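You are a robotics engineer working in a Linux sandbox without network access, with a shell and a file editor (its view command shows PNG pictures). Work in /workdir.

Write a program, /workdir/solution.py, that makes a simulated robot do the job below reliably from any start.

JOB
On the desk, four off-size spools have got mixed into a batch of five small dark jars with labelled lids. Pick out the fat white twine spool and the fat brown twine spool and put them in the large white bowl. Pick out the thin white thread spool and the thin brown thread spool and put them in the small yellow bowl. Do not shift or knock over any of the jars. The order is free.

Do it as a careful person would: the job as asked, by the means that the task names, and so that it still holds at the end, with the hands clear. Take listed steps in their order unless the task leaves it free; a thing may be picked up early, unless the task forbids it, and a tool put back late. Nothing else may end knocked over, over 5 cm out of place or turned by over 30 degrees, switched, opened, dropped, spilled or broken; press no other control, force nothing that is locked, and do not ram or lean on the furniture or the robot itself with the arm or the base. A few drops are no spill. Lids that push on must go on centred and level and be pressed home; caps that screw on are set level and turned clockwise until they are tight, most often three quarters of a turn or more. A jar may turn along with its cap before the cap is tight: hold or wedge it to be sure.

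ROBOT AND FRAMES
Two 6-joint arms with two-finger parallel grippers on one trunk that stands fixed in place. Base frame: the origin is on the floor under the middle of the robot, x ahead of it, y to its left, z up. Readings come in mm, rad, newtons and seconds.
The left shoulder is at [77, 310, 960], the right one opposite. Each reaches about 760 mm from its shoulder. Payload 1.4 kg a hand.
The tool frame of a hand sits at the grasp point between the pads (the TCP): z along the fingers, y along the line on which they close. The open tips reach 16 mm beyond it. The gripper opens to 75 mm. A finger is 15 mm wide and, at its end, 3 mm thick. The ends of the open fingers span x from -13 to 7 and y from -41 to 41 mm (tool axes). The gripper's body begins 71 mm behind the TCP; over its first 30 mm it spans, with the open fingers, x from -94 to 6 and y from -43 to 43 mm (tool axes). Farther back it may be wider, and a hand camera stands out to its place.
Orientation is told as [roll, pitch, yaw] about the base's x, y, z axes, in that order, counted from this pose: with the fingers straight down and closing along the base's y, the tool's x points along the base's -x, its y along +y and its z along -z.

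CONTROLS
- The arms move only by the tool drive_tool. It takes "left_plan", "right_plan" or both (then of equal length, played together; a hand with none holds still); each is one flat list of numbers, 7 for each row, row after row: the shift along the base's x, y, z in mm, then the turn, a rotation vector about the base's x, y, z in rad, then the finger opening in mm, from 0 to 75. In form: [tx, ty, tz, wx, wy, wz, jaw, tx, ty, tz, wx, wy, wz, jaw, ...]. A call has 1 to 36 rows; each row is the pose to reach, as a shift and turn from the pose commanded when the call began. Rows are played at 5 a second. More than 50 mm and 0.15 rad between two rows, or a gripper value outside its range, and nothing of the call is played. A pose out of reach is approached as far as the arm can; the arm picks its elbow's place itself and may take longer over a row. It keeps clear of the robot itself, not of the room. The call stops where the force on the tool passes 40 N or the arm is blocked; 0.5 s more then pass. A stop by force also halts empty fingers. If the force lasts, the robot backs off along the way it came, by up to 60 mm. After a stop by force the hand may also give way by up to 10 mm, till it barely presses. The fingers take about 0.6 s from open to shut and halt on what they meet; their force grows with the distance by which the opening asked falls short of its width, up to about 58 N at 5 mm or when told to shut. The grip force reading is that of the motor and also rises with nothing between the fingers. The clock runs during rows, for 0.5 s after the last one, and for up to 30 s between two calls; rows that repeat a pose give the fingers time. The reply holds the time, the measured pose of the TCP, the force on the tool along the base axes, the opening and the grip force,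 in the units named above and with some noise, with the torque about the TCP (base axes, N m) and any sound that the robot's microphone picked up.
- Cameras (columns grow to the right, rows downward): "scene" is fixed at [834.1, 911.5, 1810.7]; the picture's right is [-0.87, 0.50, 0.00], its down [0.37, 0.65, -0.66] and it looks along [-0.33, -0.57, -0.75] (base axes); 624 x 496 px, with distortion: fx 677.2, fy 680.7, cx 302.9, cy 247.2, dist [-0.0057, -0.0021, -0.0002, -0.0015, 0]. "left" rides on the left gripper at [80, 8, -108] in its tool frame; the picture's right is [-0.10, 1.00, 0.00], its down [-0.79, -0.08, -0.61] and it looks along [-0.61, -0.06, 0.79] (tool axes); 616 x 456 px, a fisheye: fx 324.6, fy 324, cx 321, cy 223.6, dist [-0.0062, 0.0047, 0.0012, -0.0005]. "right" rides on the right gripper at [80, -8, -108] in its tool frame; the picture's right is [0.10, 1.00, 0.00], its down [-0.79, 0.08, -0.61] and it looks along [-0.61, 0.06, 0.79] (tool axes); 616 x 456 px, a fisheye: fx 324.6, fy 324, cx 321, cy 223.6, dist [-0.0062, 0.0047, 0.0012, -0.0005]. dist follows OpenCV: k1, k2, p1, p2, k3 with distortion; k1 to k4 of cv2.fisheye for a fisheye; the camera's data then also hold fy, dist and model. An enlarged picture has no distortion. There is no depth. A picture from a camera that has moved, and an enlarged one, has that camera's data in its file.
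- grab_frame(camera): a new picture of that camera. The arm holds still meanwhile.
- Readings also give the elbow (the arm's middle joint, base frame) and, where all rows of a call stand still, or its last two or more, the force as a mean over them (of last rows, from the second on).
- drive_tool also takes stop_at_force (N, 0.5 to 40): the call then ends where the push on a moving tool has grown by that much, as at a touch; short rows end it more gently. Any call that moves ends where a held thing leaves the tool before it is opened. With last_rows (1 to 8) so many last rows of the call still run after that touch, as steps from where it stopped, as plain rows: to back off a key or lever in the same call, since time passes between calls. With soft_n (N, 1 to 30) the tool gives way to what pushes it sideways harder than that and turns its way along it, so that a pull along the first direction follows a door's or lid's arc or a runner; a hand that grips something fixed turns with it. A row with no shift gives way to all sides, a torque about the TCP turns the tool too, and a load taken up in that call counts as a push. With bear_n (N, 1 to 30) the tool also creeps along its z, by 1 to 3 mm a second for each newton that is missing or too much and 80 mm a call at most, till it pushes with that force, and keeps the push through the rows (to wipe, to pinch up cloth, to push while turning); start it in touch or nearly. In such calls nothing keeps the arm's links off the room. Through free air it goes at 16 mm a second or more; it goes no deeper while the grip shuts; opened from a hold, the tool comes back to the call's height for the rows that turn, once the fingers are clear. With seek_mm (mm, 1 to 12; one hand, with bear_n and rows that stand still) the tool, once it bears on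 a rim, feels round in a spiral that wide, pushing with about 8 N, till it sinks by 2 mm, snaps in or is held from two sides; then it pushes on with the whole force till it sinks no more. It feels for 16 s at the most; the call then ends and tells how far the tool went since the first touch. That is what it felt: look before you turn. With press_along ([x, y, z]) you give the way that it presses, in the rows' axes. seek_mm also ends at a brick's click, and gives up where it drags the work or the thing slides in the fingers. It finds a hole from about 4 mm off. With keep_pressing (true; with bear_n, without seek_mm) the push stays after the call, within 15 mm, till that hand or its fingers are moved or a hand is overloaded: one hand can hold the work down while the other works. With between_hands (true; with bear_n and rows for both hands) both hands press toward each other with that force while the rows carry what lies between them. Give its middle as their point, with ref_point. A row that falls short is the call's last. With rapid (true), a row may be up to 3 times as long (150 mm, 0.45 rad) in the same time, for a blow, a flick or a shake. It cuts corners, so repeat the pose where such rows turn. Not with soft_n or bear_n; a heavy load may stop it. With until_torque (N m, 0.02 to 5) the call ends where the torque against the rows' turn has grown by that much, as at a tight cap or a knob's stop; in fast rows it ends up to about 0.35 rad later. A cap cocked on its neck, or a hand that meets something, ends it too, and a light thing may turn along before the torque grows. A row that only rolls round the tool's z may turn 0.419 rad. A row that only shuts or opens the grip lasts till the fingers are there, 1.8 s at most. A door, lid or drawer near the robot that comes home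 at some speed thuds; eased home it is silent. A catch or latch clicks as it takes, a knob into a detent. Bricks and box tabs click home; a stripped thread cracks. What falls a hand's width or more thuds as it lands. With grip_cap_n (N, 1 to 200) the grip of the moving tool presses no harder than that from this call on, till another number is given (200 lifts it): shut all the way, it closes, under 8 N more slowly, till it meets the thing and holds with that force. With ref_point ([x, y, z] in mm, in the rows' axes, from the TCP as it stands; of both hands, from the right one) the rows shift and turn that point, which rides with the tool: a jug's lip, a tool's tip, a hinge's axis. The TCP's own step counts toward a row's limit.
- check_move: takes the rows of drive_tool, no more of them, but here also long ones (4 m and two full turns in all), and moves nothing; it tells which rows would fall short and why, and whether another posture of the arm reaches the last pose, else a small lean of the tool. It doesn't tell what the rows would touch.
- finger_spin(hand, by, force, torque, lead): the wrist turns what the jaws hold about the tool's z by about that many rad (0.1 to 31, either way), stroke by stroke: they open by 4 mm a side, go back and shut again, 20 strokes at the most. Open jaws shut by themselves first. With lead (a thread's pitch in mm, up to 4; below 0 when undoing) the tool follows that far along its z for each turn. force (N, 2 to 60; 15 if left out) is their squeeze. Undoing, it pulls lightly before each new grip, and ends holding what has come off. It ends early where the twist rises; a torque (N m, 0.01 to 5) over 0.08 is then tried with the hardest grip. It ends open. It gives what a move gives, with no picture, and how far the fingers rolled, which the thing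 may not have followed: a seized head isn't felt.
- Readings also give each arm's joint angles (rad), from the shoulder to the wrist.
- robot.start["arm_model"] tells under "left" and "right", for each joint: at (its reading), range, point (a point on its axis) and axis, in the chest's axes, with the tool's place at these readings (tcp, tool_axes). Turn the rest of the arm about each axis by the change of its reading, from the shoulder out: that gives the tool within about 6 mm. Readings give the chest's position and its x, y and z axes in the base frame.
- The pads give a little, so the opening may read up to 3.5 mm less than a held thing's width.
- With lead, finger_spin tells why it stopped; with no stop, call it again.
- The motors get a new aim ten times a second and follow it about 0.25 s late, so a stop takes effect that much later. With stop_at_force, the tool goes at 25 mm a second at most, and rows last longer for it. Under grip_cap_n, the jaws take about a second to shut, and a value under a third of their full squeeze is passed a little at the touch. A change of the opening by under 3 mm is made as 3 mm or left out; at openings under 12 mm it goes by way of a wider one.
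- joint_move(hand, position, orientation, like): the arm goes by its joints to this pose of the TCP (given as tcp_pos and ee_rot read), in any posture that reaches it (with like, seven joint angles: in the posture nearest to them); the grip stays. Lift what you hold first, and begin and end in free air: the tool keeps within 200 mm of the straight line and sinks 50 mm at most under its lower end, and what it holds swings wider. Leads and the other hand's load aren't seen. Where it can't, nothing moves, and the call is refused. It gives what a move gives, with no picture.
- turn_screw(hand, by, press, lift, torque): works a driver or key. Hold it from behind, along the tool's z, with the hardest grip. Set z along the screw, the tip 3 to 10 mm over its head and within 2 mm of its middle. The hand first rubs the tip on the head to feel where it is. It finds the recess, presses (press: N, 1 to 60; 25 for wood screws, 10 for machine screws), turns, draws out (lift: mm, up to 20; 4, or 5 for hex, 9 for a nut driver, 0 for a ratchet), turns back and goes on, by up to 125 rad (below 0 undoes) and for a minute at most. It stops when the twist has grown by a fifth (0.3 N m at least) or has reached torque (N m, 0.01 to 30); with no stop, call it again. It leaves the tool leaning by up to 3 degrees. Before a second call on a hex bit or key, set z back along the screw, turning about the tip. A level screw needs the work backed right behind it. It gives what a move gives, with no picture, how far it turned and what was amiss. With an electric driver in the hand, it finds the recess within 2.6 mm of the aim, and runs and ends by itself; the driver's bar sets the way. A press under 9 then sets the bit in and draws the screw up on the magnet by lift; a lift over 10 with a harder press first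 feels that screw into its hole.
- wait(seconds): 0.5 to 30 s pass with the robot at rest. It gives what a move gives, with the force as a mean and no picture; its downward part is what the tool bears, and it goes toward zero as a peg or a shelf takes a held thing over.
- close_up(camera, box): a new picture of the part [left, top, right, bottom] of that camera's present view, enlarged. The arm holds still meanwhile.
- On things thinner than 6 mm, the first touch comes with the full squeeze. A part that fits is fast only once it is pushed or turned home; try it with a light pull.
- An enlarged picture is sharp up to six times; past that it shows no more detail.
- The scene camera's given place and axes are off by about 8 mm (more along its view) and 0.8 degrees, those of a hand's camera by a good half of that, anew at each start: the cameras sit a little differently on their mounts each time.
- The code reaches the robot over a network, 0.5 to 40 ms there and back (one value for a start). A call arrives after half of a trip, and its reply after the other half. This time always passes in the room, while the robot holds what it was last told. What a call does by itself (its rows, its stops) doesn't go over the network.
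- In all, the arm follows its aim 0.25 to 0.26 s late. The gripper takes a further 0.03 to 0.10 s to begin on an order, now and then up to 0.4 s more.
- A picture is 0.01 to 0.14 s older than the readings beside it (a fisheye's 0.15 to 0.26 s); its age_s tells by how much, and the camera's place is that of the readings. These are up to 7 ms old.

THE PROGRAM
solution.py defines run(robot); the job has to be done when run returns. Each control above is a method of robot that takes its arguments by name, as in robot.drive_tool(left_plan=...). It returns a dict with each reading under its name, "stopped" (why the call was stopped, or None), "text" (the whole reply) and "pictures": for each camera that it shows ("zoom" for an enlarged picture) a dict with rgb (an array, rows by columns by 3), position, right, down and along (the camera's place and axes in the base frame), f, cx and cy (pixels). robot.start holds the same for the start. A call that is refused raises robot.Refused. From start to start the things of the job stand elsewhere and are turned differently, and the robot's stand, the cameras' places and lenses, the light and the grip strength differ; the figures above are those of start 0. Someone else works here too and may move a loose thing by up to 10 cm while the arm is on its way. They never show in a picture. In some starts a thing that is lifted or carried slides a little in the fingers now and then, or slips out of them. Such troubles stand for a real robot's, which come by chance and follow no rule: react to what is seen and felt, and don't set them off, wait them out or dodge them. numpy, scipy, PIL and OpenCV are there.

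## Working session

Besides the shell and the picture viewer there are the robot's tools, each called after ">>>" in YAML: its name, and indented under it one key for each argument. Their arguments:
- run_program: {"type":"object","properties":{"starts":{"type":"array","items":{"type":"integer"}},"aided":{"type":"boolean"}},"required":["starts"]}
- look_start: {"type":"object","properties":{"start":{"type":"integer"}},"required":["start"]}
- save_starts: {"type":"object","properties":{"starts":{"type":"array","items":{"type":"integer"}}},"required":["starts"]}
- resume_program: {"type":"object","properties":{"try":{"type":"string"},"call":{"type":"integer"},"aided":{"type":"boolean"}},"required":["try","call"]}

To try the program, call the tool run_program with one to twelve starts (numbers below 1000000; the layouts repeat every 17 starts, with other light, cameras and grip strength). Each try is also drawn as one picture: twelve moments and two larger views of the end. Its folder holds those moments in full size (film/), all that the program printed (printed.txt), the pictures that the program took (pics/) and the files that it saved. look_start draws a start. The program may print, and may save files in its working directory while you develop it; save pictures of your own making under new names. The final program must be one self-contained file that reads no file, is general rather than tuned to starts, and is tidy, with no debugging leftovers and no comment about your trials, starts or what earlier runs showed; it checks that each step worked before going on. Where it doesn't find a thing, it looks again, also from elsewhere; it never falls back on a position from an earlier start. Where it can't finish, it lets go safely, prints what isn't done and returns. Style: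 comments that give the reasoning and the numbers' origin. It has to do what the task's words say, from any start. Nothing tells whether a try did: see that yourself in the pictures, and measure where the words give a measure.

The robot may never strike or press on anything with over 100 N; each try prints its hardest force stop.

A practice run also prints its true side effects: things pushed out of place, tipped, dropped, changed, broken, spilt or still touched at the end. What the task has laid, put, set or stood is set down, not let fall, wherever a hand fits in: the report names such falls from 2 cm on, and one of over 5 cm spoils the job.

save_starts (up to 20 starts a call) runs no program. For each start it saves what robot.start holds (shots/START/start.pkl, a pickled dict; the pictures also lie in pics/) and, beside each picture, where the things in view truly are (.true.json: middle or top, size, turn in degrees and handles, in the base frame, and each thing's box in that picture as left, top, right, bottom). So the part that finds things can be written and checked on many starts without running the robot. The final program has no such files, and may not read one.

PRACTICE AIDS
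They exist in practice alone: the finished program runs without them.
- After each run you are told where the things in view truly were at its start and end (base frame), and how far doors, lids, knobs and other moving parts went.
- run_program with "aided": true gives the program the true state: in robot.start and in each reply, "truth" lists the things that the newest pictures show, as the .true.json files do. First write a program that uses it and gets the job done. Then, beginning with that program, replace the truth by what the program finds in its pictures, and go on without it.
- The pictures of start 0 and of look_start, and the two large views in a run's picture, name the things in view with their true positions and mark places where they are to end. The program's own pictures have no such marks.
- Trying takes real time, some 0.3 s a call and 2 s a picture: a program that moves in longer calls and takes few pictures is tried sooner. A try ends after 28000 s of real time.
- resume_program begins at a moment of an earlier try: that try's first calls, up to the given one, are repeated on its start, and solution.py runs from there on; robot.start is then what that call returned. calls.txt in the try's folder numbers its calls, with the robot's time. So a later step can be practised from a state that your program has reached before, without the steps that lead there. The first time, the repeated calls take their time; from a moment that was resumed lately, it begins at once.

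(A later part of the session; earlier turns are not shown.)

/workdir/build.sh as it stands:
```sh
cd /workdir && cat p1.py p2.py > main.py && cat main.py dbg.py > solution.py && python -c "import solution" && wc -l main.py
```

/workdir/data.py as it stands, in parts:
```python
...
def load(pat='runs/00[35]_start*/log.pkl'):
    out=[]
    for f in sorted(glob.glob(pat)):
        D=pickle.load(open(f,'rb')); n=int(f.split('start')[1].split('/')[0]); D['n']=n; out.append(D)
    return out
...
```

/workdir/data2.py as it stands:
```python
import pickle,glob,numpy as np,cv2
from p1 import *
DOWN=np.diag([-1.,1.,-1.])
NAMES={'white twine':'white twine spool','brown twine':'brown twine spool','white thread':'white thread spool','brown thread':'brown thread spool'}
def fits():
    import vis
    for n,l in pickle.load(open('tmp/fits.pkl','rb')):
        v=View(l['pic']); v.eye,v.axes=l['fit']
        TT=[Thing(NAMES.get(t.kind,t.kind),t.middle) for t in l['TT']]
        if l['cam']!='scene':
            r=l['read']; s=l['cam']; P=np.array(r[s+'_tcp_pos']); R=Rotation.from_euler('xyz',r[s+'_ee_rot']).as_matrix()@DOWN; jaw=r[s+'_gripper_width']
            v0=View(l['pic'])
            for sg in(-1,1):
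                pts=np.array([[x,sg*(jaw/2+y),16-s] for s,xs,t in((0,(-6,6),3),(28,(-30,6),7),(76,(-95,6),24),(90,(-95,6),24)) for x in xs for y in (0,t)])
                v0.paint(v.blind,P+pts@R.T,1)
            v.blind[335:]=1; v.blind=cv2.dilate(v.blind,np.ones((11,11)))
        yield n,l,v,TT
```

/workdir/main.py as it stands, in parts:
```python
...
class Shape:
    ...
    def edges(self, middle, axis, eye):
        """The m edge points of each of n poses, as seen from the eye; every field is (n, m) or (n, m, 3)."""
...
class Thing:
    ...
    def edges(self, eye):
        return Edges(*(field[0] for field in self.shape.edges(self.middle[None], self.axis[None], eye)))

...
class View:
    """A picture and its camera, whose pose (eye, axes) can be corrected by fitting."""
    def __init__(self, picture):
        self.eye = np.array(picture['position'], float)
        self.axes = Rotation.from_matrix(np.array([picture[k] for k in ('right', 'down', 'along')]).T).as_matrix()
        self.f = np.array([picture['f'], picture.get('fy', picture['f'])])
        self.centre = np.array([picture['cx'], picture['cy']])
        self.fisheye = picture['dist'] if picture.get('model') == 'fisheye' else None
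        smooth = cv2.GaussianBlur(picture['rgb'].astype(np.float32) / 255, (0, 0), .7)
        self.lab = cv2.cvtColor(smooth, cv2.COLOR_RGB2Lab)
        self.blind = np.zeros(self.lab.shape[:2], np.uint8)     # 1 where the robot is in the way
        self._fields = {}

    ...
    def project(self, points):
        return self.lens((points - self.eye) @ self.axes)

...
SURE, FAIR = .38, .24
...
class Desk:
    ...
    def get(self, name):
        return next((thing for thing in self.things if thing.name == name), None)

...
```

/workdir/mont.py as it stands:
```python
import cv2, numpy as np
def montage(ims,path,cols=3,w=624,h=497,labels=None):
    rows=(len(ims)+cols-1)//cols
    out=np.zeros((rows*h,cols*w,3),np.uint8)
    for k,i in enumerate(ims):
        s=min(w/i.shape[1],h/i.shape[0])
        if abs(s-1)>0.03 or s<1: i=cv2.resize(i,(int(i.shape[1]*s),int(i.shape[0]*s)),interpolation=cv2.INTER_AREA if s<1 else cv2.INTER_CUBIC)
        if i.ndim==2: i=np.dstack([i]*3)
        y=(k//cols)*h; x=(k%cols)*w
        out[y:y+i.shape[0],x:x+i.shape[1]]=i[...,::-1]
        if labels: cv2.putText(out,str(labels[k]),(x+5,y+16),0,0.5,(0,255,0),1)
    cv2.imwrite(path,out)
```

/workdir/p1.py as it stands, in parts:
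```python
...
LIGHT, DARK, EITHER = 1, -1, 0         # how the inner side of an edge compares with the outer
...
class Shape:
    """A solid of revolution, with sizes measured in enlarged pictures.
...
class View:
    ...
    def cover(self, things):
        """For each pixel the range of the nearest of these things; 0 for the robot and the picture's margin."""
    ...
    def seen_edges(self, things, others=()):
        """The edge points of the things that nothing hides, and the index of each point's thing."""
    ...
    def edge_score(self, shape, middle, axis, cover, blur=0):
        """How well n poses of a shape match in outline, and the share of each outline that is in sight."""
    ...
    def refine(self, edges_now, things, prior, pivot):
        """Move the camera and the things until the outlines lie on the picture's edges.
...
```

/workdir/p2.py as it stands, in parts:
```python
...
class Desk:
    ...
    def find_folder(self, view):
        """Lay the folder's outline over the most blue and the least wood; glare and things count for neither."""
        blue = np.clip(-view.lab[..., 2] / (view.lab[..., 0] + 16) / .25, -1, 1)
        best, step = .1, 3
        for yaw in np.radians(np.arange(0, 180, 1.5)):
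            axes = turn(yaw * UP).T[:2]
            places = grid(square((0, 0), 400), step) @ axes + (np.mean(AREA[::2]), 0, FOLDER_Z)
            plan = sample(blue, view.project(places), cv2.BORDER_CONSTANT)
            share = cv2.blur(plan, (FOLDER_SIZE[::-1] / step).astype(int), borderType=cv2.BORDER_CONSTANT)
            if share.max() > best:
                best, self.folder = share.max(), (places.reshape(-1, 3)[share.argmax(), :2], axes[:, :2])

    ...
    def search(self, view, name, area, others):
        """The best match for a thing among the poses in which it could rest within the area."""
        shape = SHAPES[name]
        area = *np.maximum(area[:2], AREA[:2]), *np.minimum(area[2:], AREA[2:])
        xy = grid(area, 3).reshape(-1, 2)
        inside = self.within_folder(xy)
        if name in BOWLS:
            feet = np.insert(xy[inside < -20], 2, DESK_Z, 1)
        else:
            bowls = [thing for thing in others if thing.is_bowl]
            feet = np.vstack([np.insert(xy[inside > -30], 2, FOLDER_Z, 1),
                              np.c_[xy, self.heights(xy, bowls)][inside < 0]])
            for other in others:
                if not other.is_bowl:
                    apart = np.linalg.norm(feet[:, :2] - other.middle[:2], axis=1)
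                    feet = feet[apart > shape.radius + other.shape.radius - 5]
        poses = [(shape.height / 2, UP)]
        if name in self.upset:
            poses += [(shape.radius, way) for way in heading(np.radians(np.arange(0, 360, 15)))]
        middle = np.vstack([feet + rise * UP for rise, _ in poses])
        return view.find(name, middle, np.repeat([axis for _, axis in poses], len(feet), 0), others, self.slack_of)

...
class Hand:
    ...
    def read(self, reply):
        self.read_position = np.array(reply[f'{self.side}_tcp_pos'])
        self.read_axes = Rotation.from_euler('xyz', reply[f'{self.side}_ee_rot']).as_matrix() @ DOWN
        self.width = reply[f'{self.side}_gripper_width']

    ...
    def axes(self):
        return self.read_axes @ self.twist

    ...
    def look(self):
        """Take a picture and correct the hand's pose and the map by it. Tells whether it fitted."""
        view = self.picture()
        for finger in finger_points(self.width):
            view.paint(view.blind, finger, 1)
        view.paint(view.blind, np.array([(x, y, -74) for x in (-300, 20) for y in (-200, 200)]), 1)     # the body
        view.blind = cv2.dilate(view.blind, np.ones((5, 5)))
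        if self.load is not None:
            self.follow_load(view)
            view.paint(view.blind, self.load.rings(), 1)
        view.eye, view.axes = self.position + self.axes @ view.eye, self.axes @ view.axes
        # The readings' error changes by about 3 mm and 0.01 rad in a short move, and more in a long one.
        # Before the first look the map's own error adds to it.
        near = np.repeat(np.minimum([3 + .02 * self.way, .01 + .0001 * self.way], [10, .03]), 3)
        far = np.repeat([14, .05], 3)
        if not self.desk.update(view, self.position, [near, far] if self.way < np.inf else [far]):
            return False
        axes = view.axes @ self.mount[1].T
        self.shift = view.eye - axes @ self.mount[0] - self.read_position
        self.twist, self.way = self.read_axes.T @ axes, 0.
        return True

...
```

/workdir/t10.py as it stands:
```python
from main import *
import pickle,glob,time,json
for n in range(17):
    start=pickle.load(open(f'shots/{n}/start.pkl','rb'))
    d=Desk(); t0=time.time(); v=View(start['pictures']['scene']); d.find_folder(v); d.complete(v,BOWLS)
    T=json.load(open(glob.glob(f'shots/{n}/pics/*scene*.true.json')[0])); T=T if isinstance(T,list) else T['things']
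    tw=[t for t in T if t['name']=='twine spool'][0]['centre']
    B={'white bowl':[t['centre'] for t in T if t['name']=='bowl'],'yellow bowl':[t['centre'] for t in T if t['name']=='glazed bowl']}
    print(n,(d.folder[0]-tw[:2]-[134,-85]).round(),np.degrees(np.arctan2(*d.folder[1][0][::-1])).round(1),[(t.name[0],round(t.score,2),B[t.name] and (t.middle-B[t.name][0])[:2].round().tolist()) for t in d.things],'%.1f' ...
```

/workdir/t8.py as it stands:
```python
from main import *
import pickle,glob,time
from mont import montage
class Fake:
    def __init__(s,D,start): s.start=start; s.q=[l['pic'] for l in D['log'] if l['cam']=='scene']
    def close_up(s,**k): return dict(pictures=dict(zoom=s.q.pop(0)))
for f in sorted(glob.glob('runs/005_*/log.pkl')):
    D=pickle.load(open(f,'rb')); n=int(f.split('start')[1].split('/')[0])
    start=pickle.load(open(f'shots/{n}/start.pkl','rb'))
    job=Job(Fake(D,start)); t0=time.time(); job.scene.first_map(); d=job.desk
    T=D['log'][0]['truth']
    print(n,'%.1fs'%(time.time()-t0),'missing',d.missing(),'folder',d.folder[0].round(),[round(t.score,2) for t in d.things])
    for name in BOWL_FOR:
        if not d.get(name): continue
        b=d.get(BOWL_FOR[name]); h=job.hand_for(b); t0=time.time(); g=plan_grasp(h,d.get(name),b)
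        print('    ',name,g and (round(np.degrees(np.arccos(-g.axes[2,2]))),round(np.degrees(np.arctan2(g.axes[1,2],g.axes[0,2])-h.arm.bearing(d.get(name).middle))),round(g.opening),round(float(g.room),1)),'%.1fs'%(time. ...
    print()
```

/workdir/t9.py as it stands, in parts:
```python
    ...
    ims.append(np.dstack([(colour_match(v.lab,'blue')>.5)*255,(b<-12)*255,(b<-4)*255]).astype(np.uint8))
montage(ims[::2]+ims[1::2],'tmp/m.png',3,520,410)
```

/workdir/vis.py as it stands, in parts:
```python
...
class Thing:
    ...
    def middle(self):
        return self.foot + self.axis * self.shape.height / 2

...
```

```bash
cd /workdir && sed -i 's|(view.lab\[..., 0\] + 16) / .25, -1, 1)|(view.lab[..., 0] + 16) / .25, -.15, 1)|; s|most blue and the least wood; glare and things count for neither.|most blue. Wood counts slightly against it, glare not at all.|' p2.py && ./build.sh && python t10.py | cut -c1-90; python t8.py | grep missing
```

```text
1139 main.py
0 [-0. 11.] 6.0 [('w', 0.77, [-4.0, 5.0]), ('y', 0.77, [-3.0, 10.0])] 2.7
1 [ 2. 21.] 7.5 [('y', 0.66, [1.0, 24.0]), ('w', 0.62, [3.0, 10.0])] 3.6
2 [-6. -2.] 6.0 [('w', 0.77, [-1.0, -6.0]), ('y', 0.73, [-11.0, -10.0])] 2.7
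3 [-3.  1.] 6.0 [('y', 0.74, [-5.0, 1.0]), ('w', 0.7, [1.0, -3.0])] 3.2
4 [ 12. -14.] 9.0 [('y', 0.71, [7.0, -25.0]), ('w', 0.66, [4.0, -11.0])] 3.5
5 [  0. -32.] 7.5 [('w', 0.65, [-1.0, -28.0]), ('y', 0.59, [-3.0, -48.0])] 2.6
6 [-2. 12.] 7.5 [('y', 0.76, [-4.0, 7.0]), ('w', 0.68, [-11.0, 7.0])] 3.3
7 [13.  1.] 9.0 [('w', 0.65, [6.0, -1.0]), ('y', 0.59, [12.0, -14.0])] 2.4
8 [14. 25.] 7.5 [('y', 0.55, [22.0, 37.0]), ('w', 0.44, [14.0, 8.0])] 2.8
9 [-6.  5.] 6.0 [('y', 0.67, [-8.0, 1.0]), ('w', 0.59, [-5.0, 2.0])] 2.9
10 [18. -5.] 7.5 [('w', 0.76, [13.0, -6.0]), ('y', 0.72, [14.0, -11.0])] 2.4
11 [26. -7.] 3.0 [('y', 0.65, [-3.0, -30.0]), ('w', 0.44, [-9.0, -3.0])] 3.3
12 [7. 9.] 7.5 [('w', 0.77, [4.0, 2.0]), ('y', 0.63, [10.0, 8.0])] 2.5
13 [-11.  36.] 6.0 [('y', 0.65, [-10.0, 46.0]), ('w', 0.55, [-9.0, 23.0])] 3.4
14 [-7.  9.] 7.5 [('y', 0.77, [-4.0, 10.0]), ('w', 0.64, [-11.0, 17.0])] 2.9
15 [7. 2.] 7.5 [('w', 0.83, [5.0, -4.0]), ('y', 0.75, [10.0, -2.0])] 2.2
16 [11. 20.] 7.5 [('y', 0.8, [7.0, 19.0]), ('w', 0.75, [8.0, 16.0])] 3.0
0 12.7s missing [] folder [632. -13.] [0.82, 0.76, 0.77, 0.7, 0.59, 0.58, 0.64, 0.52, 0.55, 0.55, 0.51]
11 8.1s missing [] folder [661. -82.] [0.65, 0.56, 0.67, 0.62, 0.59, 0.52, 0.51, 0.49, 0.49, 0.45, 0.4]
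13 8.0s missing [] folder [624.  61.] [0.58, 0.5, 0.69, 0.69, 0.51, 0.49, 0.48, 0.47, 0.47, 0.46, 0.45]
14 12.3s missing [] folder [678. -16.] [0.75, 0.52, 0.8, 0.79, 0.64, 0.61, 0.59, 0.58, 0.56, 0.55, 0.59]
16 11.8s missing [] folder [646.  -3.] [0.83, 0.72, 0.78, 0.75, 0.73, 0.63, 0.59, 0.58, 0.55, 0.54, 0.46]
3 11.5s missing [] folder [632. -74.] [0.75, 0.7, 0.67, 0.65, 0.58, 0.56, 0.68, 0.51, 0.5, 0.49, 0.45]
4 10.0s missing [] folder [696. -38.] [0.71, 0.69, 0.64, 0.61, 0.56, 0.59, 0.53, 0.5, 0.55, 0.5, 0.49]
9 10.4s missing [] folder [629. -20.] [0.67, 0.6, 0.61, 0.59, 0.62, 0.58, 0.57, 0.56, 0.54, 0.53, 0.51]
```

```bash
cd /workdir && python - <<'E'
s=open('p2.py').read()
s=s.replace("        blue = np.clip(-view.lab[..., 2] / (view.lab[..., 0] + 16) / .25, -.15, 1)\n","        yellowness = view.lab[..., 2] / (view.lab[..., 0] + 16)\n        blue = np.interp(yellowness, [-.3, -.08, .1, .2], [1, 0, 0, -.04]).astype(np.float32)\n")
s=s.replace("xy[inside > -30]","xy[inside > -40]")
s=s.replace("far = np.repeat([14, .05], 3)","far = np.array([16, 20, 8, .05, .05, .05])")
open('p2.py','w').write(s)
E
./build.sh && python t10.py | cut -c1-90
```

```text
1140 main.py
0 [-0. 11.] 6.0 [('w', 0.77, [-4.0, 5.0]), ('y', 0.77, [-3.0, 10.0])] 2.8
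1 [ 2. 21.] 7.5 [('y', 0.66, [1.0, 24.0]), ('w', 0.62, [3.0, 10.0])] 3.7
2 [-6. -2.] 6.0 [('w', 0.77, [-1.0, -6.0]), ('y', 0.73, [-11.0, -10.0])] 2.9
3 [-3.  1.] 6.0 [('y', 0.74, [-5.0, 1.0]), ('w', 0.7, [1.0, -3.0])] 3.6
4 [ 12. -14.] 9.0 [('y', 0.71, [7.0, -25.0]), ('w', 0.66, [4.0, -11.0])] 3.8
5 [  0. -32.] 6.0 [('w', 0.65, [-1.0, -28.0]), ('y', 0.59, [-3.0, -48.0])] 2.7
6 [-2. 12.] 7.5 [('y', 0.76, [-4.0, 7.0]), ('w', 0.68, [-11.0, 7.0])] 3.2
7 [13.  1.] 9.0 [('w', 0.65, [6.0, -1.0]), ('y', 0.59, [12.0, -14.0])] 2.7
8 [20. 25.] 7.5 [('y', 0.55, [22.0, 37.0]), ('w', 0.44, [14.0, 8.0])] 3.2
9 [-6.  5.] 6.0 [('y', 0.67, [-8.0, 1.0]), ('w', 0.59, [-5.0, 2.0])] 3.1
10 [18. -5.] 7.5 [('w', 0.76, [13.0, -6.0]), ('y', 0.72, [14.0, -11.0])] 2.5
11 [-1. -7.] 9.0 [('y', 0.65, [-3.0, -30.0]), ('w', 0.44, [-9.0, -3.0])] 3.6
12 [7. 9.] 7.5 [('w', 0.77, [4.0, 2.0]), ('y', 0.63, [10.0, 8.0])] 2.8
13 [-11.  36.] 6.0 [('y', 0.65, [-10.0, 46.0]), ('w', 0.55, [-9.0, 23.0])] 3.6
14 [-7.  9.] 7.5 [('y', 0.77, [-4.0, 10.0]), ('w', 0.64, [-11.0, 17.0])] 3.1
15 [7. 2.] 7.5 [('w', 0.83, [5.0, -4.0]), ('y', 0.75, [10.0, -2.0])] 2.4
16 [14. 19.] 6.0 [('y', 0.8, [7.0, 19.0]), ('w', 0.75, [8.0, 16.0])] 3.3
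```

>>> run_program:
  starts: [3]
  aided: true

```text
start 3: the program ran to its end; ended at 202 s after 104 calls; force stops 0; side effects: twine is still touched; picture: runs/006_start3/film.png
truly, at the start (base frame, mm): twine spool middle [501.0, 10.0, 822.0], turned 0.0 degrees; bowl middle [542.0, 254.0, 786.0], turned -119.0 degrees; twine spool middle [502.0, -56.0, 822.0], turned 14.0 degrees; thread spool middle [511.0, -125.0, 817.0], turned 16.0 degrees; glazed bowl middle [530.0, -328.0, 786.0], turned 108.0 degrees; thread spool middle [585.0, -156.0, 817.0], turned 131.0 degrees; sequin jar middle [749.0, -53.0, 816.0], turned 5.0 degrees; sequin jar middle [660.0, -170.0, 816.0], turned 0.0 degrees; sequin jar middle [610.0, 15.0, 816.0], turned 0.0 degrees; pocket folder middle [630.0, -100.0, 776.0], turned -91.0 degrees; pocket folder middle [635.0, -75.0, 788.0], turned -83.0 degrees; pocket folder middle [640.0, -85.0, 782.0], turned -87.0 degrees; pocket folder middle [640.0, -105.0, 770.0], turned -85.0 degrees; pocket folder middle [645.0, -115.0, 764.0], turned -93.0 degrees; bead jar middle [690.0, -80.0, 816.0], turned 0.0 degrees; tab box middle [700.0, -295.0, 787.0], turned -80.0 degrees
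truly, at the end (base frame, mm): twine spool middle [575.0, 250.0, 802.0], turned 58.0 degrees; bowl middle [543.0, 254.0, 786.0], turned -119.0 degrees; twine spool middle [502.0, -56.0, 822.0], turned 14.0 degrees; thread spool middle [511.0, -125.0, 817.0], turned 16.0 degrees; glazed bowl middle [530.0, -328.0, 786.0], turned 108.0 degrees; thread spool middle [585.0, -156.0, 817.0], turned 131.0 degrees; sequin jar middle [749.0, -53.0, 816.0], turned 5.0 degrees; note card middle [700.0, 380.0, 760.0], turned 0.0 degrees; sequin jar middle [610.0, 15.0, 816.0], turned 0.0 degrees; glitter jar middle [690.0, 15.0, 816.0], turned 0.0 degrees; card box middle [900.0, 300.0, 802.0], turned -90.0 degrees; pocket folder middle [635.0, -75.0, 788.0], turned -83.0 degrees; pocket folder middle [640.0, -85.0, 782.0], turned -87.0 degrees; bead jar middle [690.0, -80.0, 816.0], turned 0.0 degrees; pocket folder middle [630.0, -100.0, 776.0], turned -91.0 degrees; floor lamp power button middle [564.0, -610.0, 985.0], slid to -0.0 (shut 0.0, open 2.0)
truly, parts that move: floor lamp power button slides from 0 (shut) to 2 (open) mm: -0 at the start, -0 to -0 on the way, -0 at the end; floor lamp neck turns from -100 (shut) to 0 (open) degrees: -0 at the start, -0 to -0 on the way, -0 at the end
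Starting over, as the left hand does not come to rest where it should.
 - self.hand_for(desk.get(BOWL_FOR[name])).arm.points[0]))))
        ^^^^^^^^^^^^^^^^^^^^^^^^^^^^^^^^^^^^^^^^^^^^^^^^^^^^^^^^^^^^^^^^^^^^^^^^^^^^^^^^^
  File "solution.py", line 1111, in sort
    self.put_in_bowl(hand, bowl)
    ~~~~~~~~~~~~~~~~^^^^^^^^^^^^
  File "solution.py", line 1101, in put_in_bowl
    self.set_down(hand, plan, bowl)
    ~~~~~~~~~~~~~^^^^^^^^^^^^^^^^^^
  File "solution.py", line 1079, in set_down
    hand.descend(aim, 3)
    ~~~~~~~~~~~~^^^^^^^^
  File "solution.py", line 900, in descend
    raise Setback(f'the {self.side} hand does not come to rest where it should')
<run_path>.Setback: the left hand does not come to rest where it should

During handling of the above exception, another exception occurred:

Traceback (most recent call last):
  File "solution.py", line 1199, in run
    try: _run(spy)
         ~~~~^^^^^
  File "solution.py", line 1139, in run
    job.work()
    ~~~~~~~~^^
  File "solution.py", line 1134, in work
    self.put_in_bowl(hand, desk.get(BOWL_FOR[hand.load.name]))
    ~~~~~~~~~~~~~~~~^^^^^^^^^^^^^^^^^^^^^^^^^^^^^^^^^^^^^^^^^^
  File "solution.py", line 1101, in put_in_bowl
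    self.set_down(hand, plan, bowl)
    ~~~~~~~~~~~~~^^^^^^^^^^^^^^^^^^
  File "solution.py", line 1079, in set_down
    hand.descend(aim, 3)
    ~~~~~~~~~~~~^^^^^^^^
  File "solution.py", line 900, in descend
    raise Setback(f'the {self.side} hand does not come to rest where it should')
<run_path>.Setback: the left hand does not come to rest where it should

calls 104 looks 39 real 608s cpu 113s
```

```bash
cd /workdir && head -62 runs/006_start3/verbose.txt | cut -c1-210; tail -5 runs/006_start3/calls.txt | cut -c1-300
```

```text
  #1 l move by [-35.5, 412.8, 6.5] to [230.0, 480.0, 1010.0] err [0.2, -2.1, 0.2] rot [0.4, -0.2, -0.3] w 75.0 F [-2.2, -2.5, -1.5]  
  #2 r move by [-95.6, -258.6, 6.7] to [230.0, -480.0, 1010.0] err [0.5, 0.4, -1.0] rot [-0.2, 0.1, -0.1] w 75.0 F [-2.0, 2.3, -1.7]  
  #5 l move   w 75.0 F [-0.5, -2.8, -1.3]  
  #6 l move by [269.8, -178.4, -50.6] to [500.0, 300.0, 960.0] err [-2.7, 3.5, 2.4] rot [-0.2, 0.4, 0.5] w 75.0 F [-6.7, 1.0, -2.1]  
  #8 l move by [-15.6, -129.2, -2.4] to [481.7, 174.3, 960.0] err [2.1, -1.2, 0.4] rot [-0.3, -0.1, 0.0] w 75.0 F [-4.6, 1.3, -0.7]  
  #10 l move by [-55.6, -114.0, -0.4] to [428.2, 59.1, 960.0] err [-0.3, 3.3, -7.1] rot [0.4, 0.7, 0.0] w 75.0 F [-2.8, 2.1, -1.1]  
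  #12 l move by [0.3, -3.3, 7.1] to [428.2, 59.1, 960.0] err [0.3, -0.6, -1.1] rot [0.1, -0.1, -0.3] w 75.0 F [0.0, 1.3, -1.3]  
  #13 L0 look ok=True cam [-2.0, -0.3, 5.8] [0.9, 1.5, 1.6] ybo67 wbo70 j0 j50 wtw70 btw65 j0 wth38 j0 j3 bth2  1.2s
GRASP white twine spool [500.1, 7.4, 822.0] [0. 0. 1.] ('tilt', 30.0, 'yaw', -57.6, 'bearing', -33.6, 'open', 72.6, 'room', 12.0) 1.2s
  #14 l move by [74.1, -54.4, -46.4] to [500.1, 7.4, 915.0] err [-2.1, -2.8, 8.9] rot [-0.2, -0.5, 0.1] w 75.0 F [-3.4, 2.1, -0.1]  
  #15 L1 look ok=True cam [-0.1, -1.7, -7.4] [-0.6, -0.0, -0.6] ybo63 wbo0 j52 j47 wtw64 btw68 j44 wth28 j39 j41 bth56 [('brown thread spool', [2.5, -5.2, 0.0])] 2.1s
  #16 l move by [3.3, 6.1, -30.0] to [500.0, 7.9, 887.7] err [2.5, -1.2, 4.2] rot [-0.6, -0.4, -0.1] w 75.0 F [-0.4, -0.3, 2.9]  
  #17 L2 look ok=True cam [0.7, 0.6, 0.5] [-0.1, 0.1, -0.1] ybo53 wbo0 j50 j46 wtw66 btw67 j18 wth34 j41 j42 bth32  1.8s
  #18 l move by [-2.9, 1.0, -30.0] to [500.0, 8.1, 862.4] err [0.9, -0.2, -0.6] rot [0.0, 0.1, -0.2] w 75.0 F [-0.3, 0.0, 1.6]  
  #19 L3 look ok=True cam [0.7, 0.9, 0.3] [-0.1, -0.1, 0.2] ybo26 wbo0 j37 j45 wtw64 btw37 j0 wth19 j11 j37 bth17  2.8s
  #20 l move by [-2.1, -0.8, -26.7] to [500.1, 8.1, 835.6] err [2.4, -0.5, 0.5] rot [-0.1, -0.1, 0.0] w 75.0 F [0.1, 0.4, 2.3]  
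  #21 L4 look ok=True cam [0.8, 0.2, 1.0] [0.2, 0.1, 0.0] ybo0 wbo0 j0 j22 wtw41 btw19 j0 wth13 j0 j40 bth0  2.8s
  #22 l move by [-3.2, 0.2, -4.7] to [500.0, 8.4, 832.0] err [-1.5, 2.2, -4.6] rot [0.5, 0.5, 0.0] w 75.0 F [2.9, -0.8, 0.7]  
  #23 L5 look ok=True cam [-0.1, 0.5, -0.4] [-0.3, 0.0, 0.2] ybo0 wbo0 j0 j25 wtw45 btw9 j0 wth0 j0 j15 bth0  2.6s
  #24 l move by [1.3, -2.3, 4.5] to [500.0, 8.6, 832.0] err [-0.7, 0.2, -4.5] rot [-0.0, 0.2, 0.1] w 75.0 F [3.2, -0.6, 0.5]  
  #25 L6 look ok=True cam [-0.2, 0.5, -0.5] [-0.0, -0.2, -0.1] ybo0 wbo0 j0 j20 wtw46 btw10 j0 wth0 j0 j13 bth0  2.7s
  #26 l move by [0.8, -0.6, 4.7] to [500.0, 8.7, 832.0] err [-2.3, 1.1, -5.2] rot [0.1, 0.3, -0.0] w 75.0 F [-1.5, 1.6, -0.1]  
  #27 L7 look ok=True cam [0.4, 0.1, 0.1] [0.1, 0.2, -0.1] ybo0 wbo0 j0 j21 wtw47 btw10 j0 wth0 j0 j15 bth0  2.6s
  #28 l move by [2.2, -1.1, 5.6] to [499.9, 8.8, 832.0] err [-0.7, 0.2, -1.3] rot [0.5, 0.3, -0.1] w 75.0 F [0.0, 1.0, -2.4]  
  #29 L8 look ok=True cam [-0.0, -0.6, 0.0] [0.1, 0.2, 0.1] ybo0 wbo0 j0 j24 wtw39 btw10 j0 wth0 j0 j18 bth0  2.8s
  #30 l move   w 46.1 F [0.7, -1.0, 0.4]  
REST [566.7, 246.9, 798.6] wish [567.9, 248.1, 786.0] tilt 34.0 yaw -5.8 11.7s
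  #31 l move by [0.0, 0.0, 35.9] to [499.9, 8.0, 867.5] err [-0.8, 1.7, -7.5]  w 46.1 F [0.6, 1.0, -3.1]  
  #32 l move by [0.8, -1.7, 7.5] to [499.9, 8.0, 867.5] err [-0.3, 0.3, 0.8]  w 45.9 F [0.0, 0.3, -2.5]  
  #33 l move by [0.3, 99.7, 0.0] to [499.9, 108.0, 868.3] err [-0.8, -3.9, 5.4] rot [-0.2, -0.1, 0.1] w 45.9 F [5.0, -3.0, -0.4]  
  #34 l move by [67.5, 142.8, 0.0] to [566.5, 246.9, 873.7] err [1.7, -1.9, 6.8] rot [0.5, -1.0, -0.6] w 45.9 F [-4.3, 0.7, -0.4]  
  #35 L9 look ok=True cam [-3.6, -6.2, 1.3] [0.2, -0.3, -0.4] ybo0 wbo71 j35 j31 btw0 j36 wth5 j29 j41 bth0  1.3s
     load [8.5, 0.4, -4.1] [-0.12  0.01 -0.99] 0.4
REST [563.6, 246.8, 799.4] wish [567.8, 248.0, 786.0] tilt 14.0 yaw -5.8 5.5s
  #36 L10 look ok=True cam [0.5, 0.2, 0.2] [-0.1, 0.0, 0.1] ybo0 wbo70 j34 j28 btw0 j33 wth0 j29 j41 bth0  1.1s
     load [8.5, 0.4, -4.1] [-0.12  0.01 -0.99] 0.4
  #37 l move by [7.5, 6.8, -30.0] to [572.8, 245.2, 852.5] err [3.4, 1.2, 3.5] rot [0.2, -1.3, 0.2] w 45.9 F [-4.9, -0.1, -0.3]  
  #38 L11 look ok=True cam [0.4, -0.7, 2.7] [0.4, 0.1, -0.1] ybo0 wbo71 j0 j34 btw0 j7 wth0 j32 j0 bth0  1.3s
     load [5.0, 0.4, -1.8] [-0.34  0.01 -0.94] 0.44
  #39 l move by [-7.7, -0.2, -30.0] to [568.7, 245.8, 828.4] err [-2.6, 0.5, -2.9] rot [0.0, 1.2, 0.2] w 45.9 F [4.4, -1.0, 0.4]  
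  #40 L12 look ok=True cam [-0.8, 0.5, -0.5] [-0.1, -0.2, -0.0] ybo0 wbo71 j0 j6 btw0 j0 wth0 j0 j0 bth0  1.0s
     load [5.0, 0.4, -1.8] [-0.34  0.01 -0.94] 0.49
  #41 l move by [3.1, -0.8, -14.8] to [568.7, 245.8, 810.6] err [1.9, -0.3, 3.8] rot [-0.2, -0.6, 0.1] w 45.9 F [4.9, -1.1, 1.2]  
  #42 L13 look ok=True cam [-1.9, -1.3, 0.2] [0.3, -0.2, 0.3] ybo0 wbo67 j0 j1 btw0 j0 wth0 j0 j0 bth0  1.0s
     load [5.0, 0.4, -1.8] [-0.34  0.01 -0.94] 0.5
  #43 l move by [-0.4, 0.5, -15.4] to [568.8, 245.8, 799.5] err [0.3, 0.1, 14.3] rot [0.2, -0.8, 0.1] w 45.9 F [1.3, -1.2, 6.1]  
  #44 L14 look ok=True cam [-0.5, -0.6, 0.7] [-0.1, -0.2, 0.3] ybo0 wbo70 j0 j-0 btw0 j0 wth0 j0 j0 bth0  1.0s
     load [5.0, 0.4, -1.8] [-0.34  0.01 -0.94] 0.5
  #45 l move by [-0.2, 0.2, -15.5] to [568.8, 245.8, 799.5] err [1.0, -0.4, 14.6] rot [0.1, -0.2, 0.2] w 45.9 F [-9.0, 0.7, 8.4]  
  #46 L15 look ok=True cam [-0.3, -0.8, 0.8] [0.1, -0.2, 0.6] ybo0 wbo69 j0 j-4 btw0 j0 wth0 j0 j0 bth0  0.9s
     load [5.0, 0.4, -1.8] [-0.34  0.01 -0.94] 0.49
  #47 l move by [-1.1, -0.2, -15.7] to [568.8, 245.9, 799.5] err [1.5, -0.3, 14.7] rot [0.2, -0.5, 0.1] w 45.9 F [1.3, -1.3, 14.0]  
  #48 L16 look ok=True cam [-0.1, -0.0, 0.9] [-0.0, 0.0, 0.5] ybo0 wbo73 j0 j-4 btw0 j0 wth0 j0 j0 bth0  0.9s
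     load [5.0, 0.4, -1.8] [-0.34  0.01 -0.94] 0.49
  #49 l move by [-1.5, -0.5, -15.6] to [568.8, 245.9, 799.5] err [4.6, -0.6, 12.5] rot [-0.6, -1.2, -0.3] w 44.6 F [-8.1, -0.2, 16.5]  
  #50 L17 look ok=True cam [-0.2, -0.6, 0.4] [-0.0, -0.0, -0.1] ybo0 wbo72 j0 j-2 btw0 j0 wth0 j0 j0 bth0  1.0s
     load [1.2, 0.9, 4.3] [-0.66  0.01 -0.75] 0.34
  #51 l move by [0.0, 0.0, 18.9] to [573.3, 244.4, 831.3] err [0.1, -0.5, -17.9]  w 44.6 F [-3.2, -0.3, 11.4]  
  #52 l move by [-0.1, 0.5, 17.9] to [573.3, 244.4, 831.3] err [0.2, 0.1, -16.9]  w 44.6 F [-8.1, 0.7, 4.9]  
  #53 l move by [-0.2, -0.1, 16.9] to [573.3, 244.4, 831.3] err [-6.6, 0.5, -15.8]  w 44.6 F [-11.2, 0.9, 0.2]  
  #54 l move by [-3.0, 1.0, 0.0] to [563.7, 245.9, 815.5] err [2.8, -0.7, 0.2] rot [-0.4, 0.1, -0.3] w 44.6 F [6.7, -0.9, 3.8]  
  #55 L18 look ok=True cam [1.0, 0.8, -2.4] [-0.1, 0.4, -0.6] ybo0 wbo72 j0 j0 btw0 j0 wth0 j0 j0 bth0  0.9s
100 197.4 s drive_tool
101 197.4 s grab_frame
102 200.0 s drive_tool
103 200.0 s grab_frame
104 202.3 s drive_tool
```

```bash
cd /workdir && cat > show.py <<'E'
import sys,pickle,glob
from main import *
from mont import montage
def overlay(l,k=1.5,crop=None,truth=False):
    v=View(l['pic']); v.eye,v.axes=l['pose']
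    im=cv2.resize(l['pic']['rgb'],None,fx=k,fy=k,interpolation=cv2.INTER_CUBIC); im=(255*(im/255.)**.75).astype(np.uint8)
    T=[(Thing(n,m,a),(0,255,0) if s>SURE else (255,160,0) if s>FAIR else (255,0,0)) for n,m,a,s in l['after']]
    if l.get('load'):
        n,m,a,s=l['load']; T.append((Thing(n,l['position']+l['axes']@m,l['axes']@a),(255,0,255)))
    for t,c in T:
        e=t.edges(v.eye)
        for u in v.project(e.place[e.shown]):
            if abs(u).max()<2000: cv2.circle(im,tuple(int(x) for x in (u+.5)*k),1,c,-1)
    b=cv2.resize(l['blind'],im.shape[1::-1],interpolation=cv2.INTER_NEAREST)
    cv2.drawContours(im,cv2.findContours(b,cv2.RETR_LIST,cv2.CHAIN_APPROX_NONE)[0],-1,(0,200,255),1)
    if crop: im=im[int(crop[1]*k):int(crop[3]*k),int(crop[0]*k):int(crop[2]*k)]
    return im
if __name__=='__main__':
    run=glob.glob(f'runs/{sys.argv[1]}*')[0]; L=pickle.load(open(run+'/looks.pkl','rb'))
    ids=[int(x) for x in sys.argv[2].split(',')]
    crop=eval(sys.argv[3]) if len(sys.argv)>3 else None
    cols=min(len(ids),3 if len(ids)>4 else 2); w=1500//cols
    H,W=L[ids[0]]['blind'].shape; cw,ch=(crop[2]-crop[0],crop[3]-crop[1]) if crop else (W,H)
    ims=[overlay(L[i],w/cw,crop) for i in ids]
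    montage(ims,'tmp/m.png',cols,w,int(w*ch/cw)+1,[f'L{i}' for i in ids])
E
python show.py 006 3,8,9,11,13,17 "(130,0,520,330)"
```

```text
(no output)
```

View /workdir/tmp/m.png

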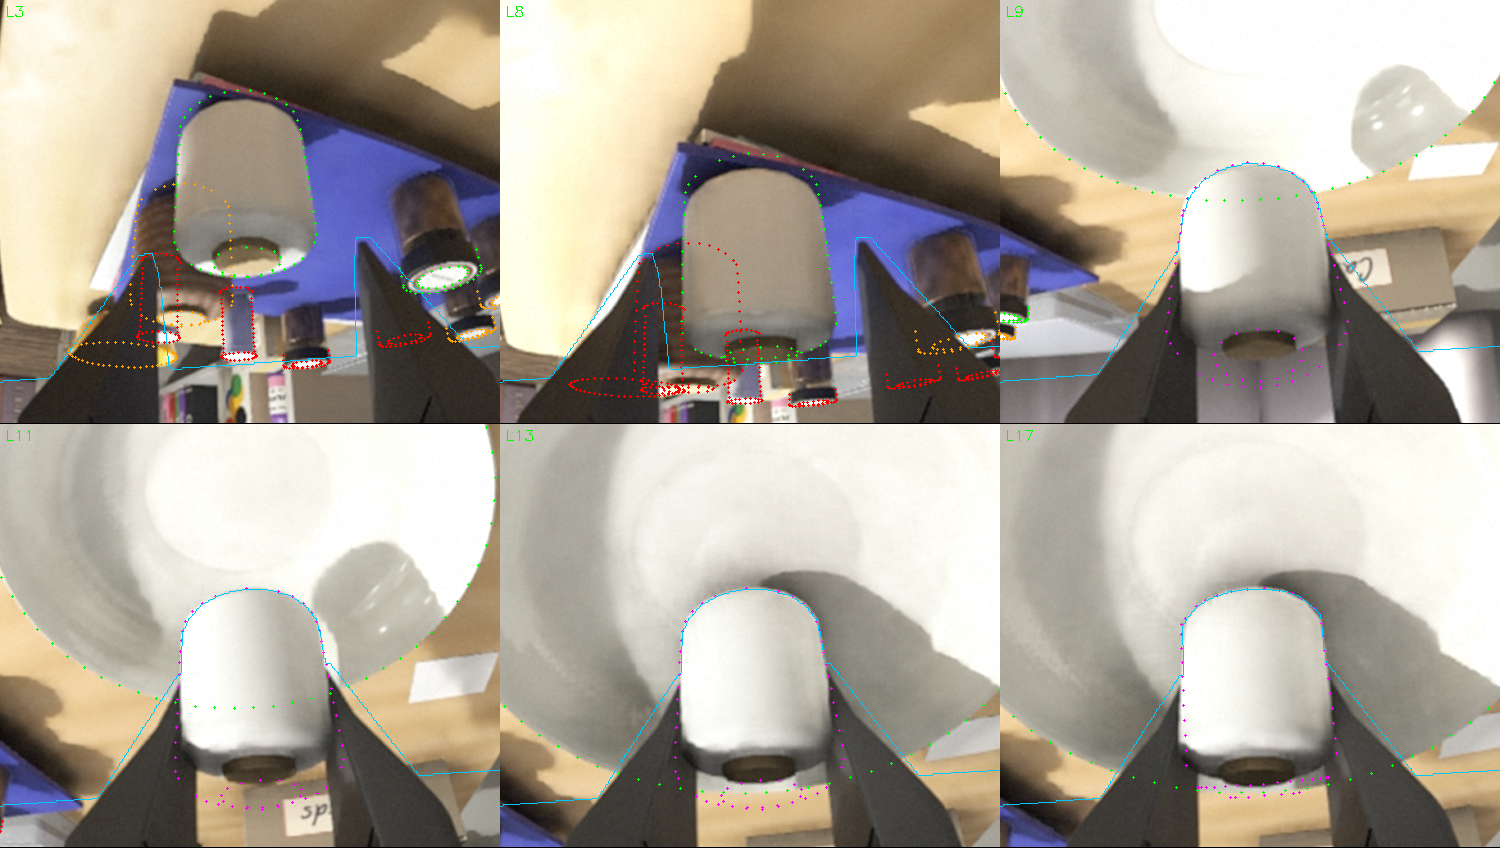

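```bash
cd /workdir && cat > t11.py <<'E'
from show import *
L=pickle.load(open('runs/006_start3/looks.pkl','rb'))
ims=[]
for i,c in((8,(240,100,420,310)),(2,(180,40,400,260)),(13,(240,100,420,310))):
    l=L[i]; im=cv2.resize(l['pic']['rgb'][c[1]:c[3],c[0]:c[2]],None,fx=3,fy=3,interpolation=cv2.INTER_CUBIC); ims.append((255*(im/255.)**.6).astype(np.uint8))
D=pickle.load(open('runs/005_start11/log.pkl','rb')); ims.append(D['log'][1]['pic']['rgb'][150:400,380:624])
ims.append(D['log'][4]['pic']['rgb'][0:260,150:450]);ims.append(D['log'][6]['pic']['rgb'][0:260,150:450])
montage(ims,'tmp/m.png',3,520,560)
print([t for t in L[13]['truth'] if 'twine' in t['name']],[t for t in L[9]['truth'] if 'twine' in t['name']])
E
python t11.py
```

```text
[{'name': 'twine spool', 'centre': [572.0, 249.0, 803.0], 'size': [48.0, 48.0, 62.0], 'yaw': 53.0, 'tilt': 15, 'foot_top_z': [765.0, 841.0]}, {'name': 'twine spool', 'centre': [502.0, -56.0, 822.0], 'size': [48.0, 48.0, 62.0], 'yaw': 14.0, 'tilt': 0, 'foot_top_z': [791.0, 853.0]}] [{'name': 'twine spool', 'centre': [569.0, 241.0, 872.0], 'size': [48.0, 48.0, 62.0], 'yaw': 51.0, 'tilt': 6, 'foot_top_z': [837.0, 906.0]}, {'name': 'twine spool', 'centre': [502.0, -56.0, 822.0], 'size': [48.0, 48.0, 62.0], 'yaw': 14.0, 'tilt': 0, 'foot_top_z': [791.0, 853.0]}]
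```

View /workdir/tmp/m.png

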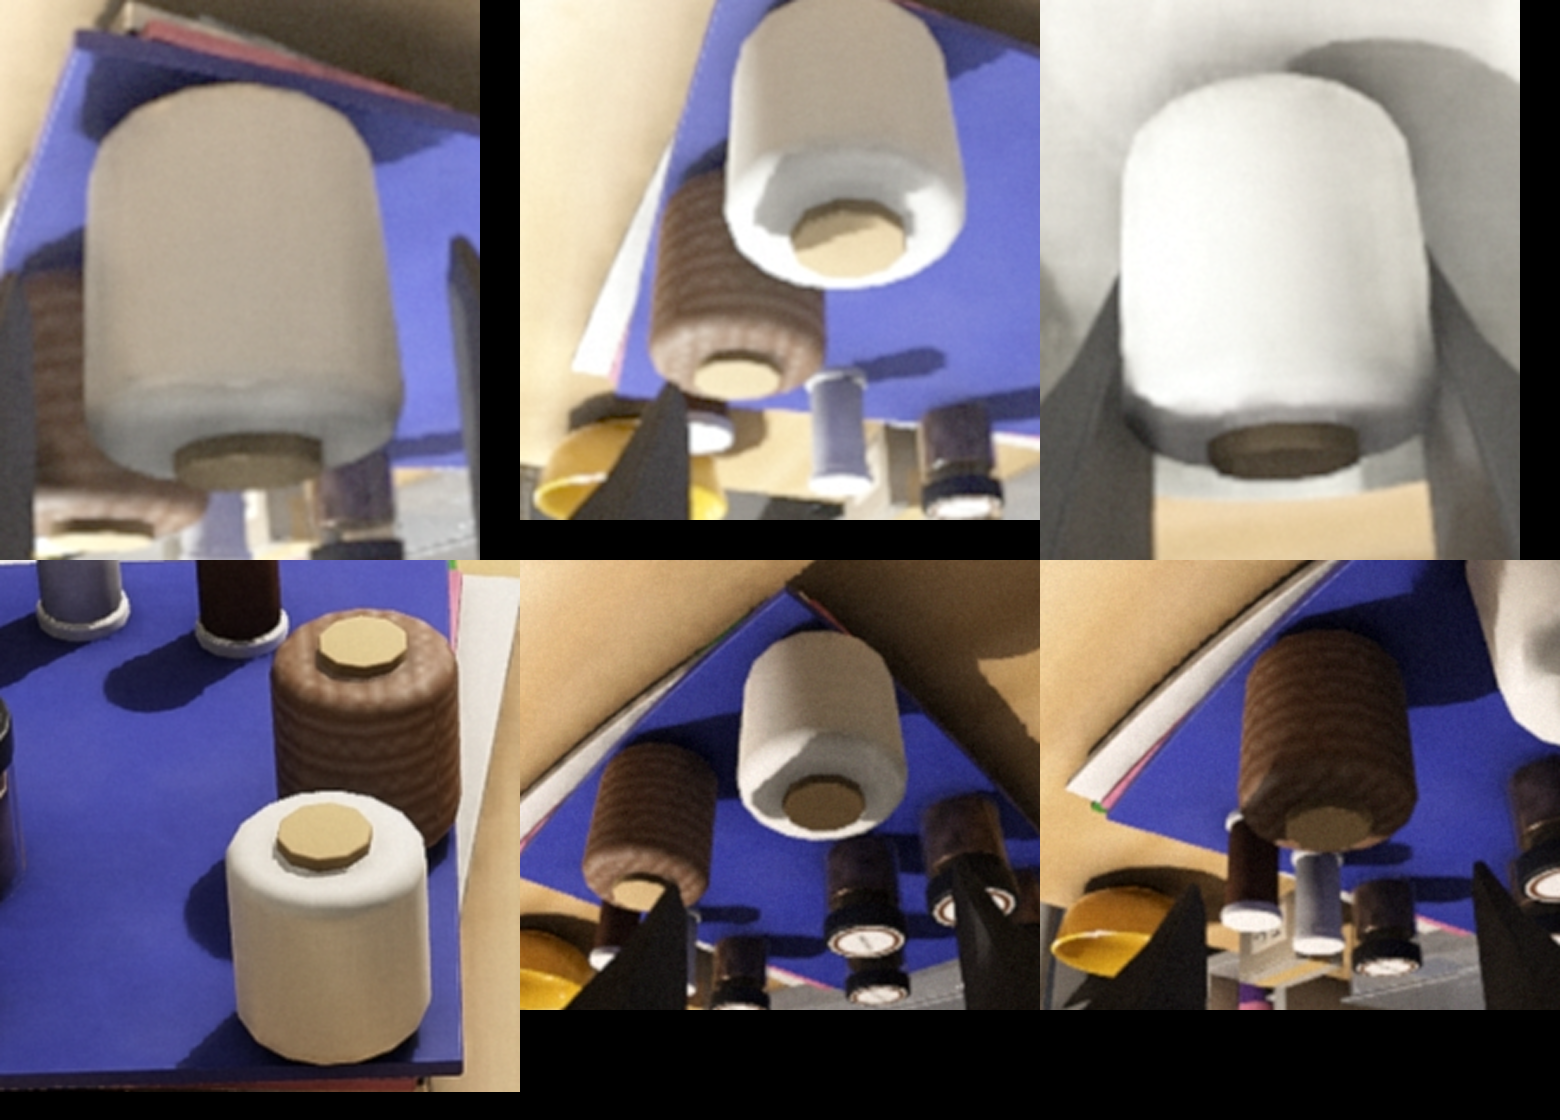

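```bash
cd /workdir && cat > t12.py <<'E'
import p1,copy
from data2 import *
V=[(v,TT) for n,l,v,TT in fits() if l['tag'] in('low','high') and l['cam']=='left'][:24]
def shape(P,top,wall):
    r,c,a,b,s,t=P
    return Shape([(0,0),(c,0),(c,a),(r-s,a),(r,a+t),(r,62-b-t),(r-s,62-b),(c,62-b),(c,62),(0,62)],{8:EITHER},{1:EITHER,3:EITHER,4:EITHER,5:EITHER,6:EITHER},{4:EITHER},[])
def cost(P):
    S=shape(P,0,0); tot=0
    for v,TT in V:
        e,a=v.eye,v.axes; T=copy.deepcopy([t for t in TT if not t.is_bowl])
        for t in T:
            if 'twine' in t.name: t.shape=S
        prior=np.diag(np.r_[2,2,2,.01,.01,.01,np.tile([.7,.7,0,0,0,0],len(T))]**2)
        v.refine(lambda:v.seen_edges(T),T,prior,v.eye+150*v.axes[:,2])
        for t in T:
            s,vis=v.edge_score(t.shape,t.middle[None],t.axis[None],v.cover([u for u in T if u is not t])); tot+=s[0]*vis[0]*(3 if 'twine' in t.name else 1)
        v.eye,v.axes=e,a
    return tot/len(V)
P=np.array([24.3,11.3,3,4,3.3,4]); best=cost(P); print(best, cost([24.3,11.3,0.1,4,3.3,4]))
for step in (1,.5,.3):
    for i in range(6):
        for sg in(1,-1):
            while True:
                Q=P.copy(); Q[i]+=sg*step*(.5 if i<2 else 1); c=cost(Q)
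                if c>best: best,P=c,Q
                else: break
    print(P,best)
E
python t12.py
```

```text
5.309174061821417 5.148667390151451
[24.8 11.3  5.   4.   3.3  5. ] 5.583527539800497
[24.8 11.3  5.   4.   3.3  4.5] 5.590048588838619
[24.8  11.45  5.    4.    3.3   4.5 ] 5.592062378697242
```

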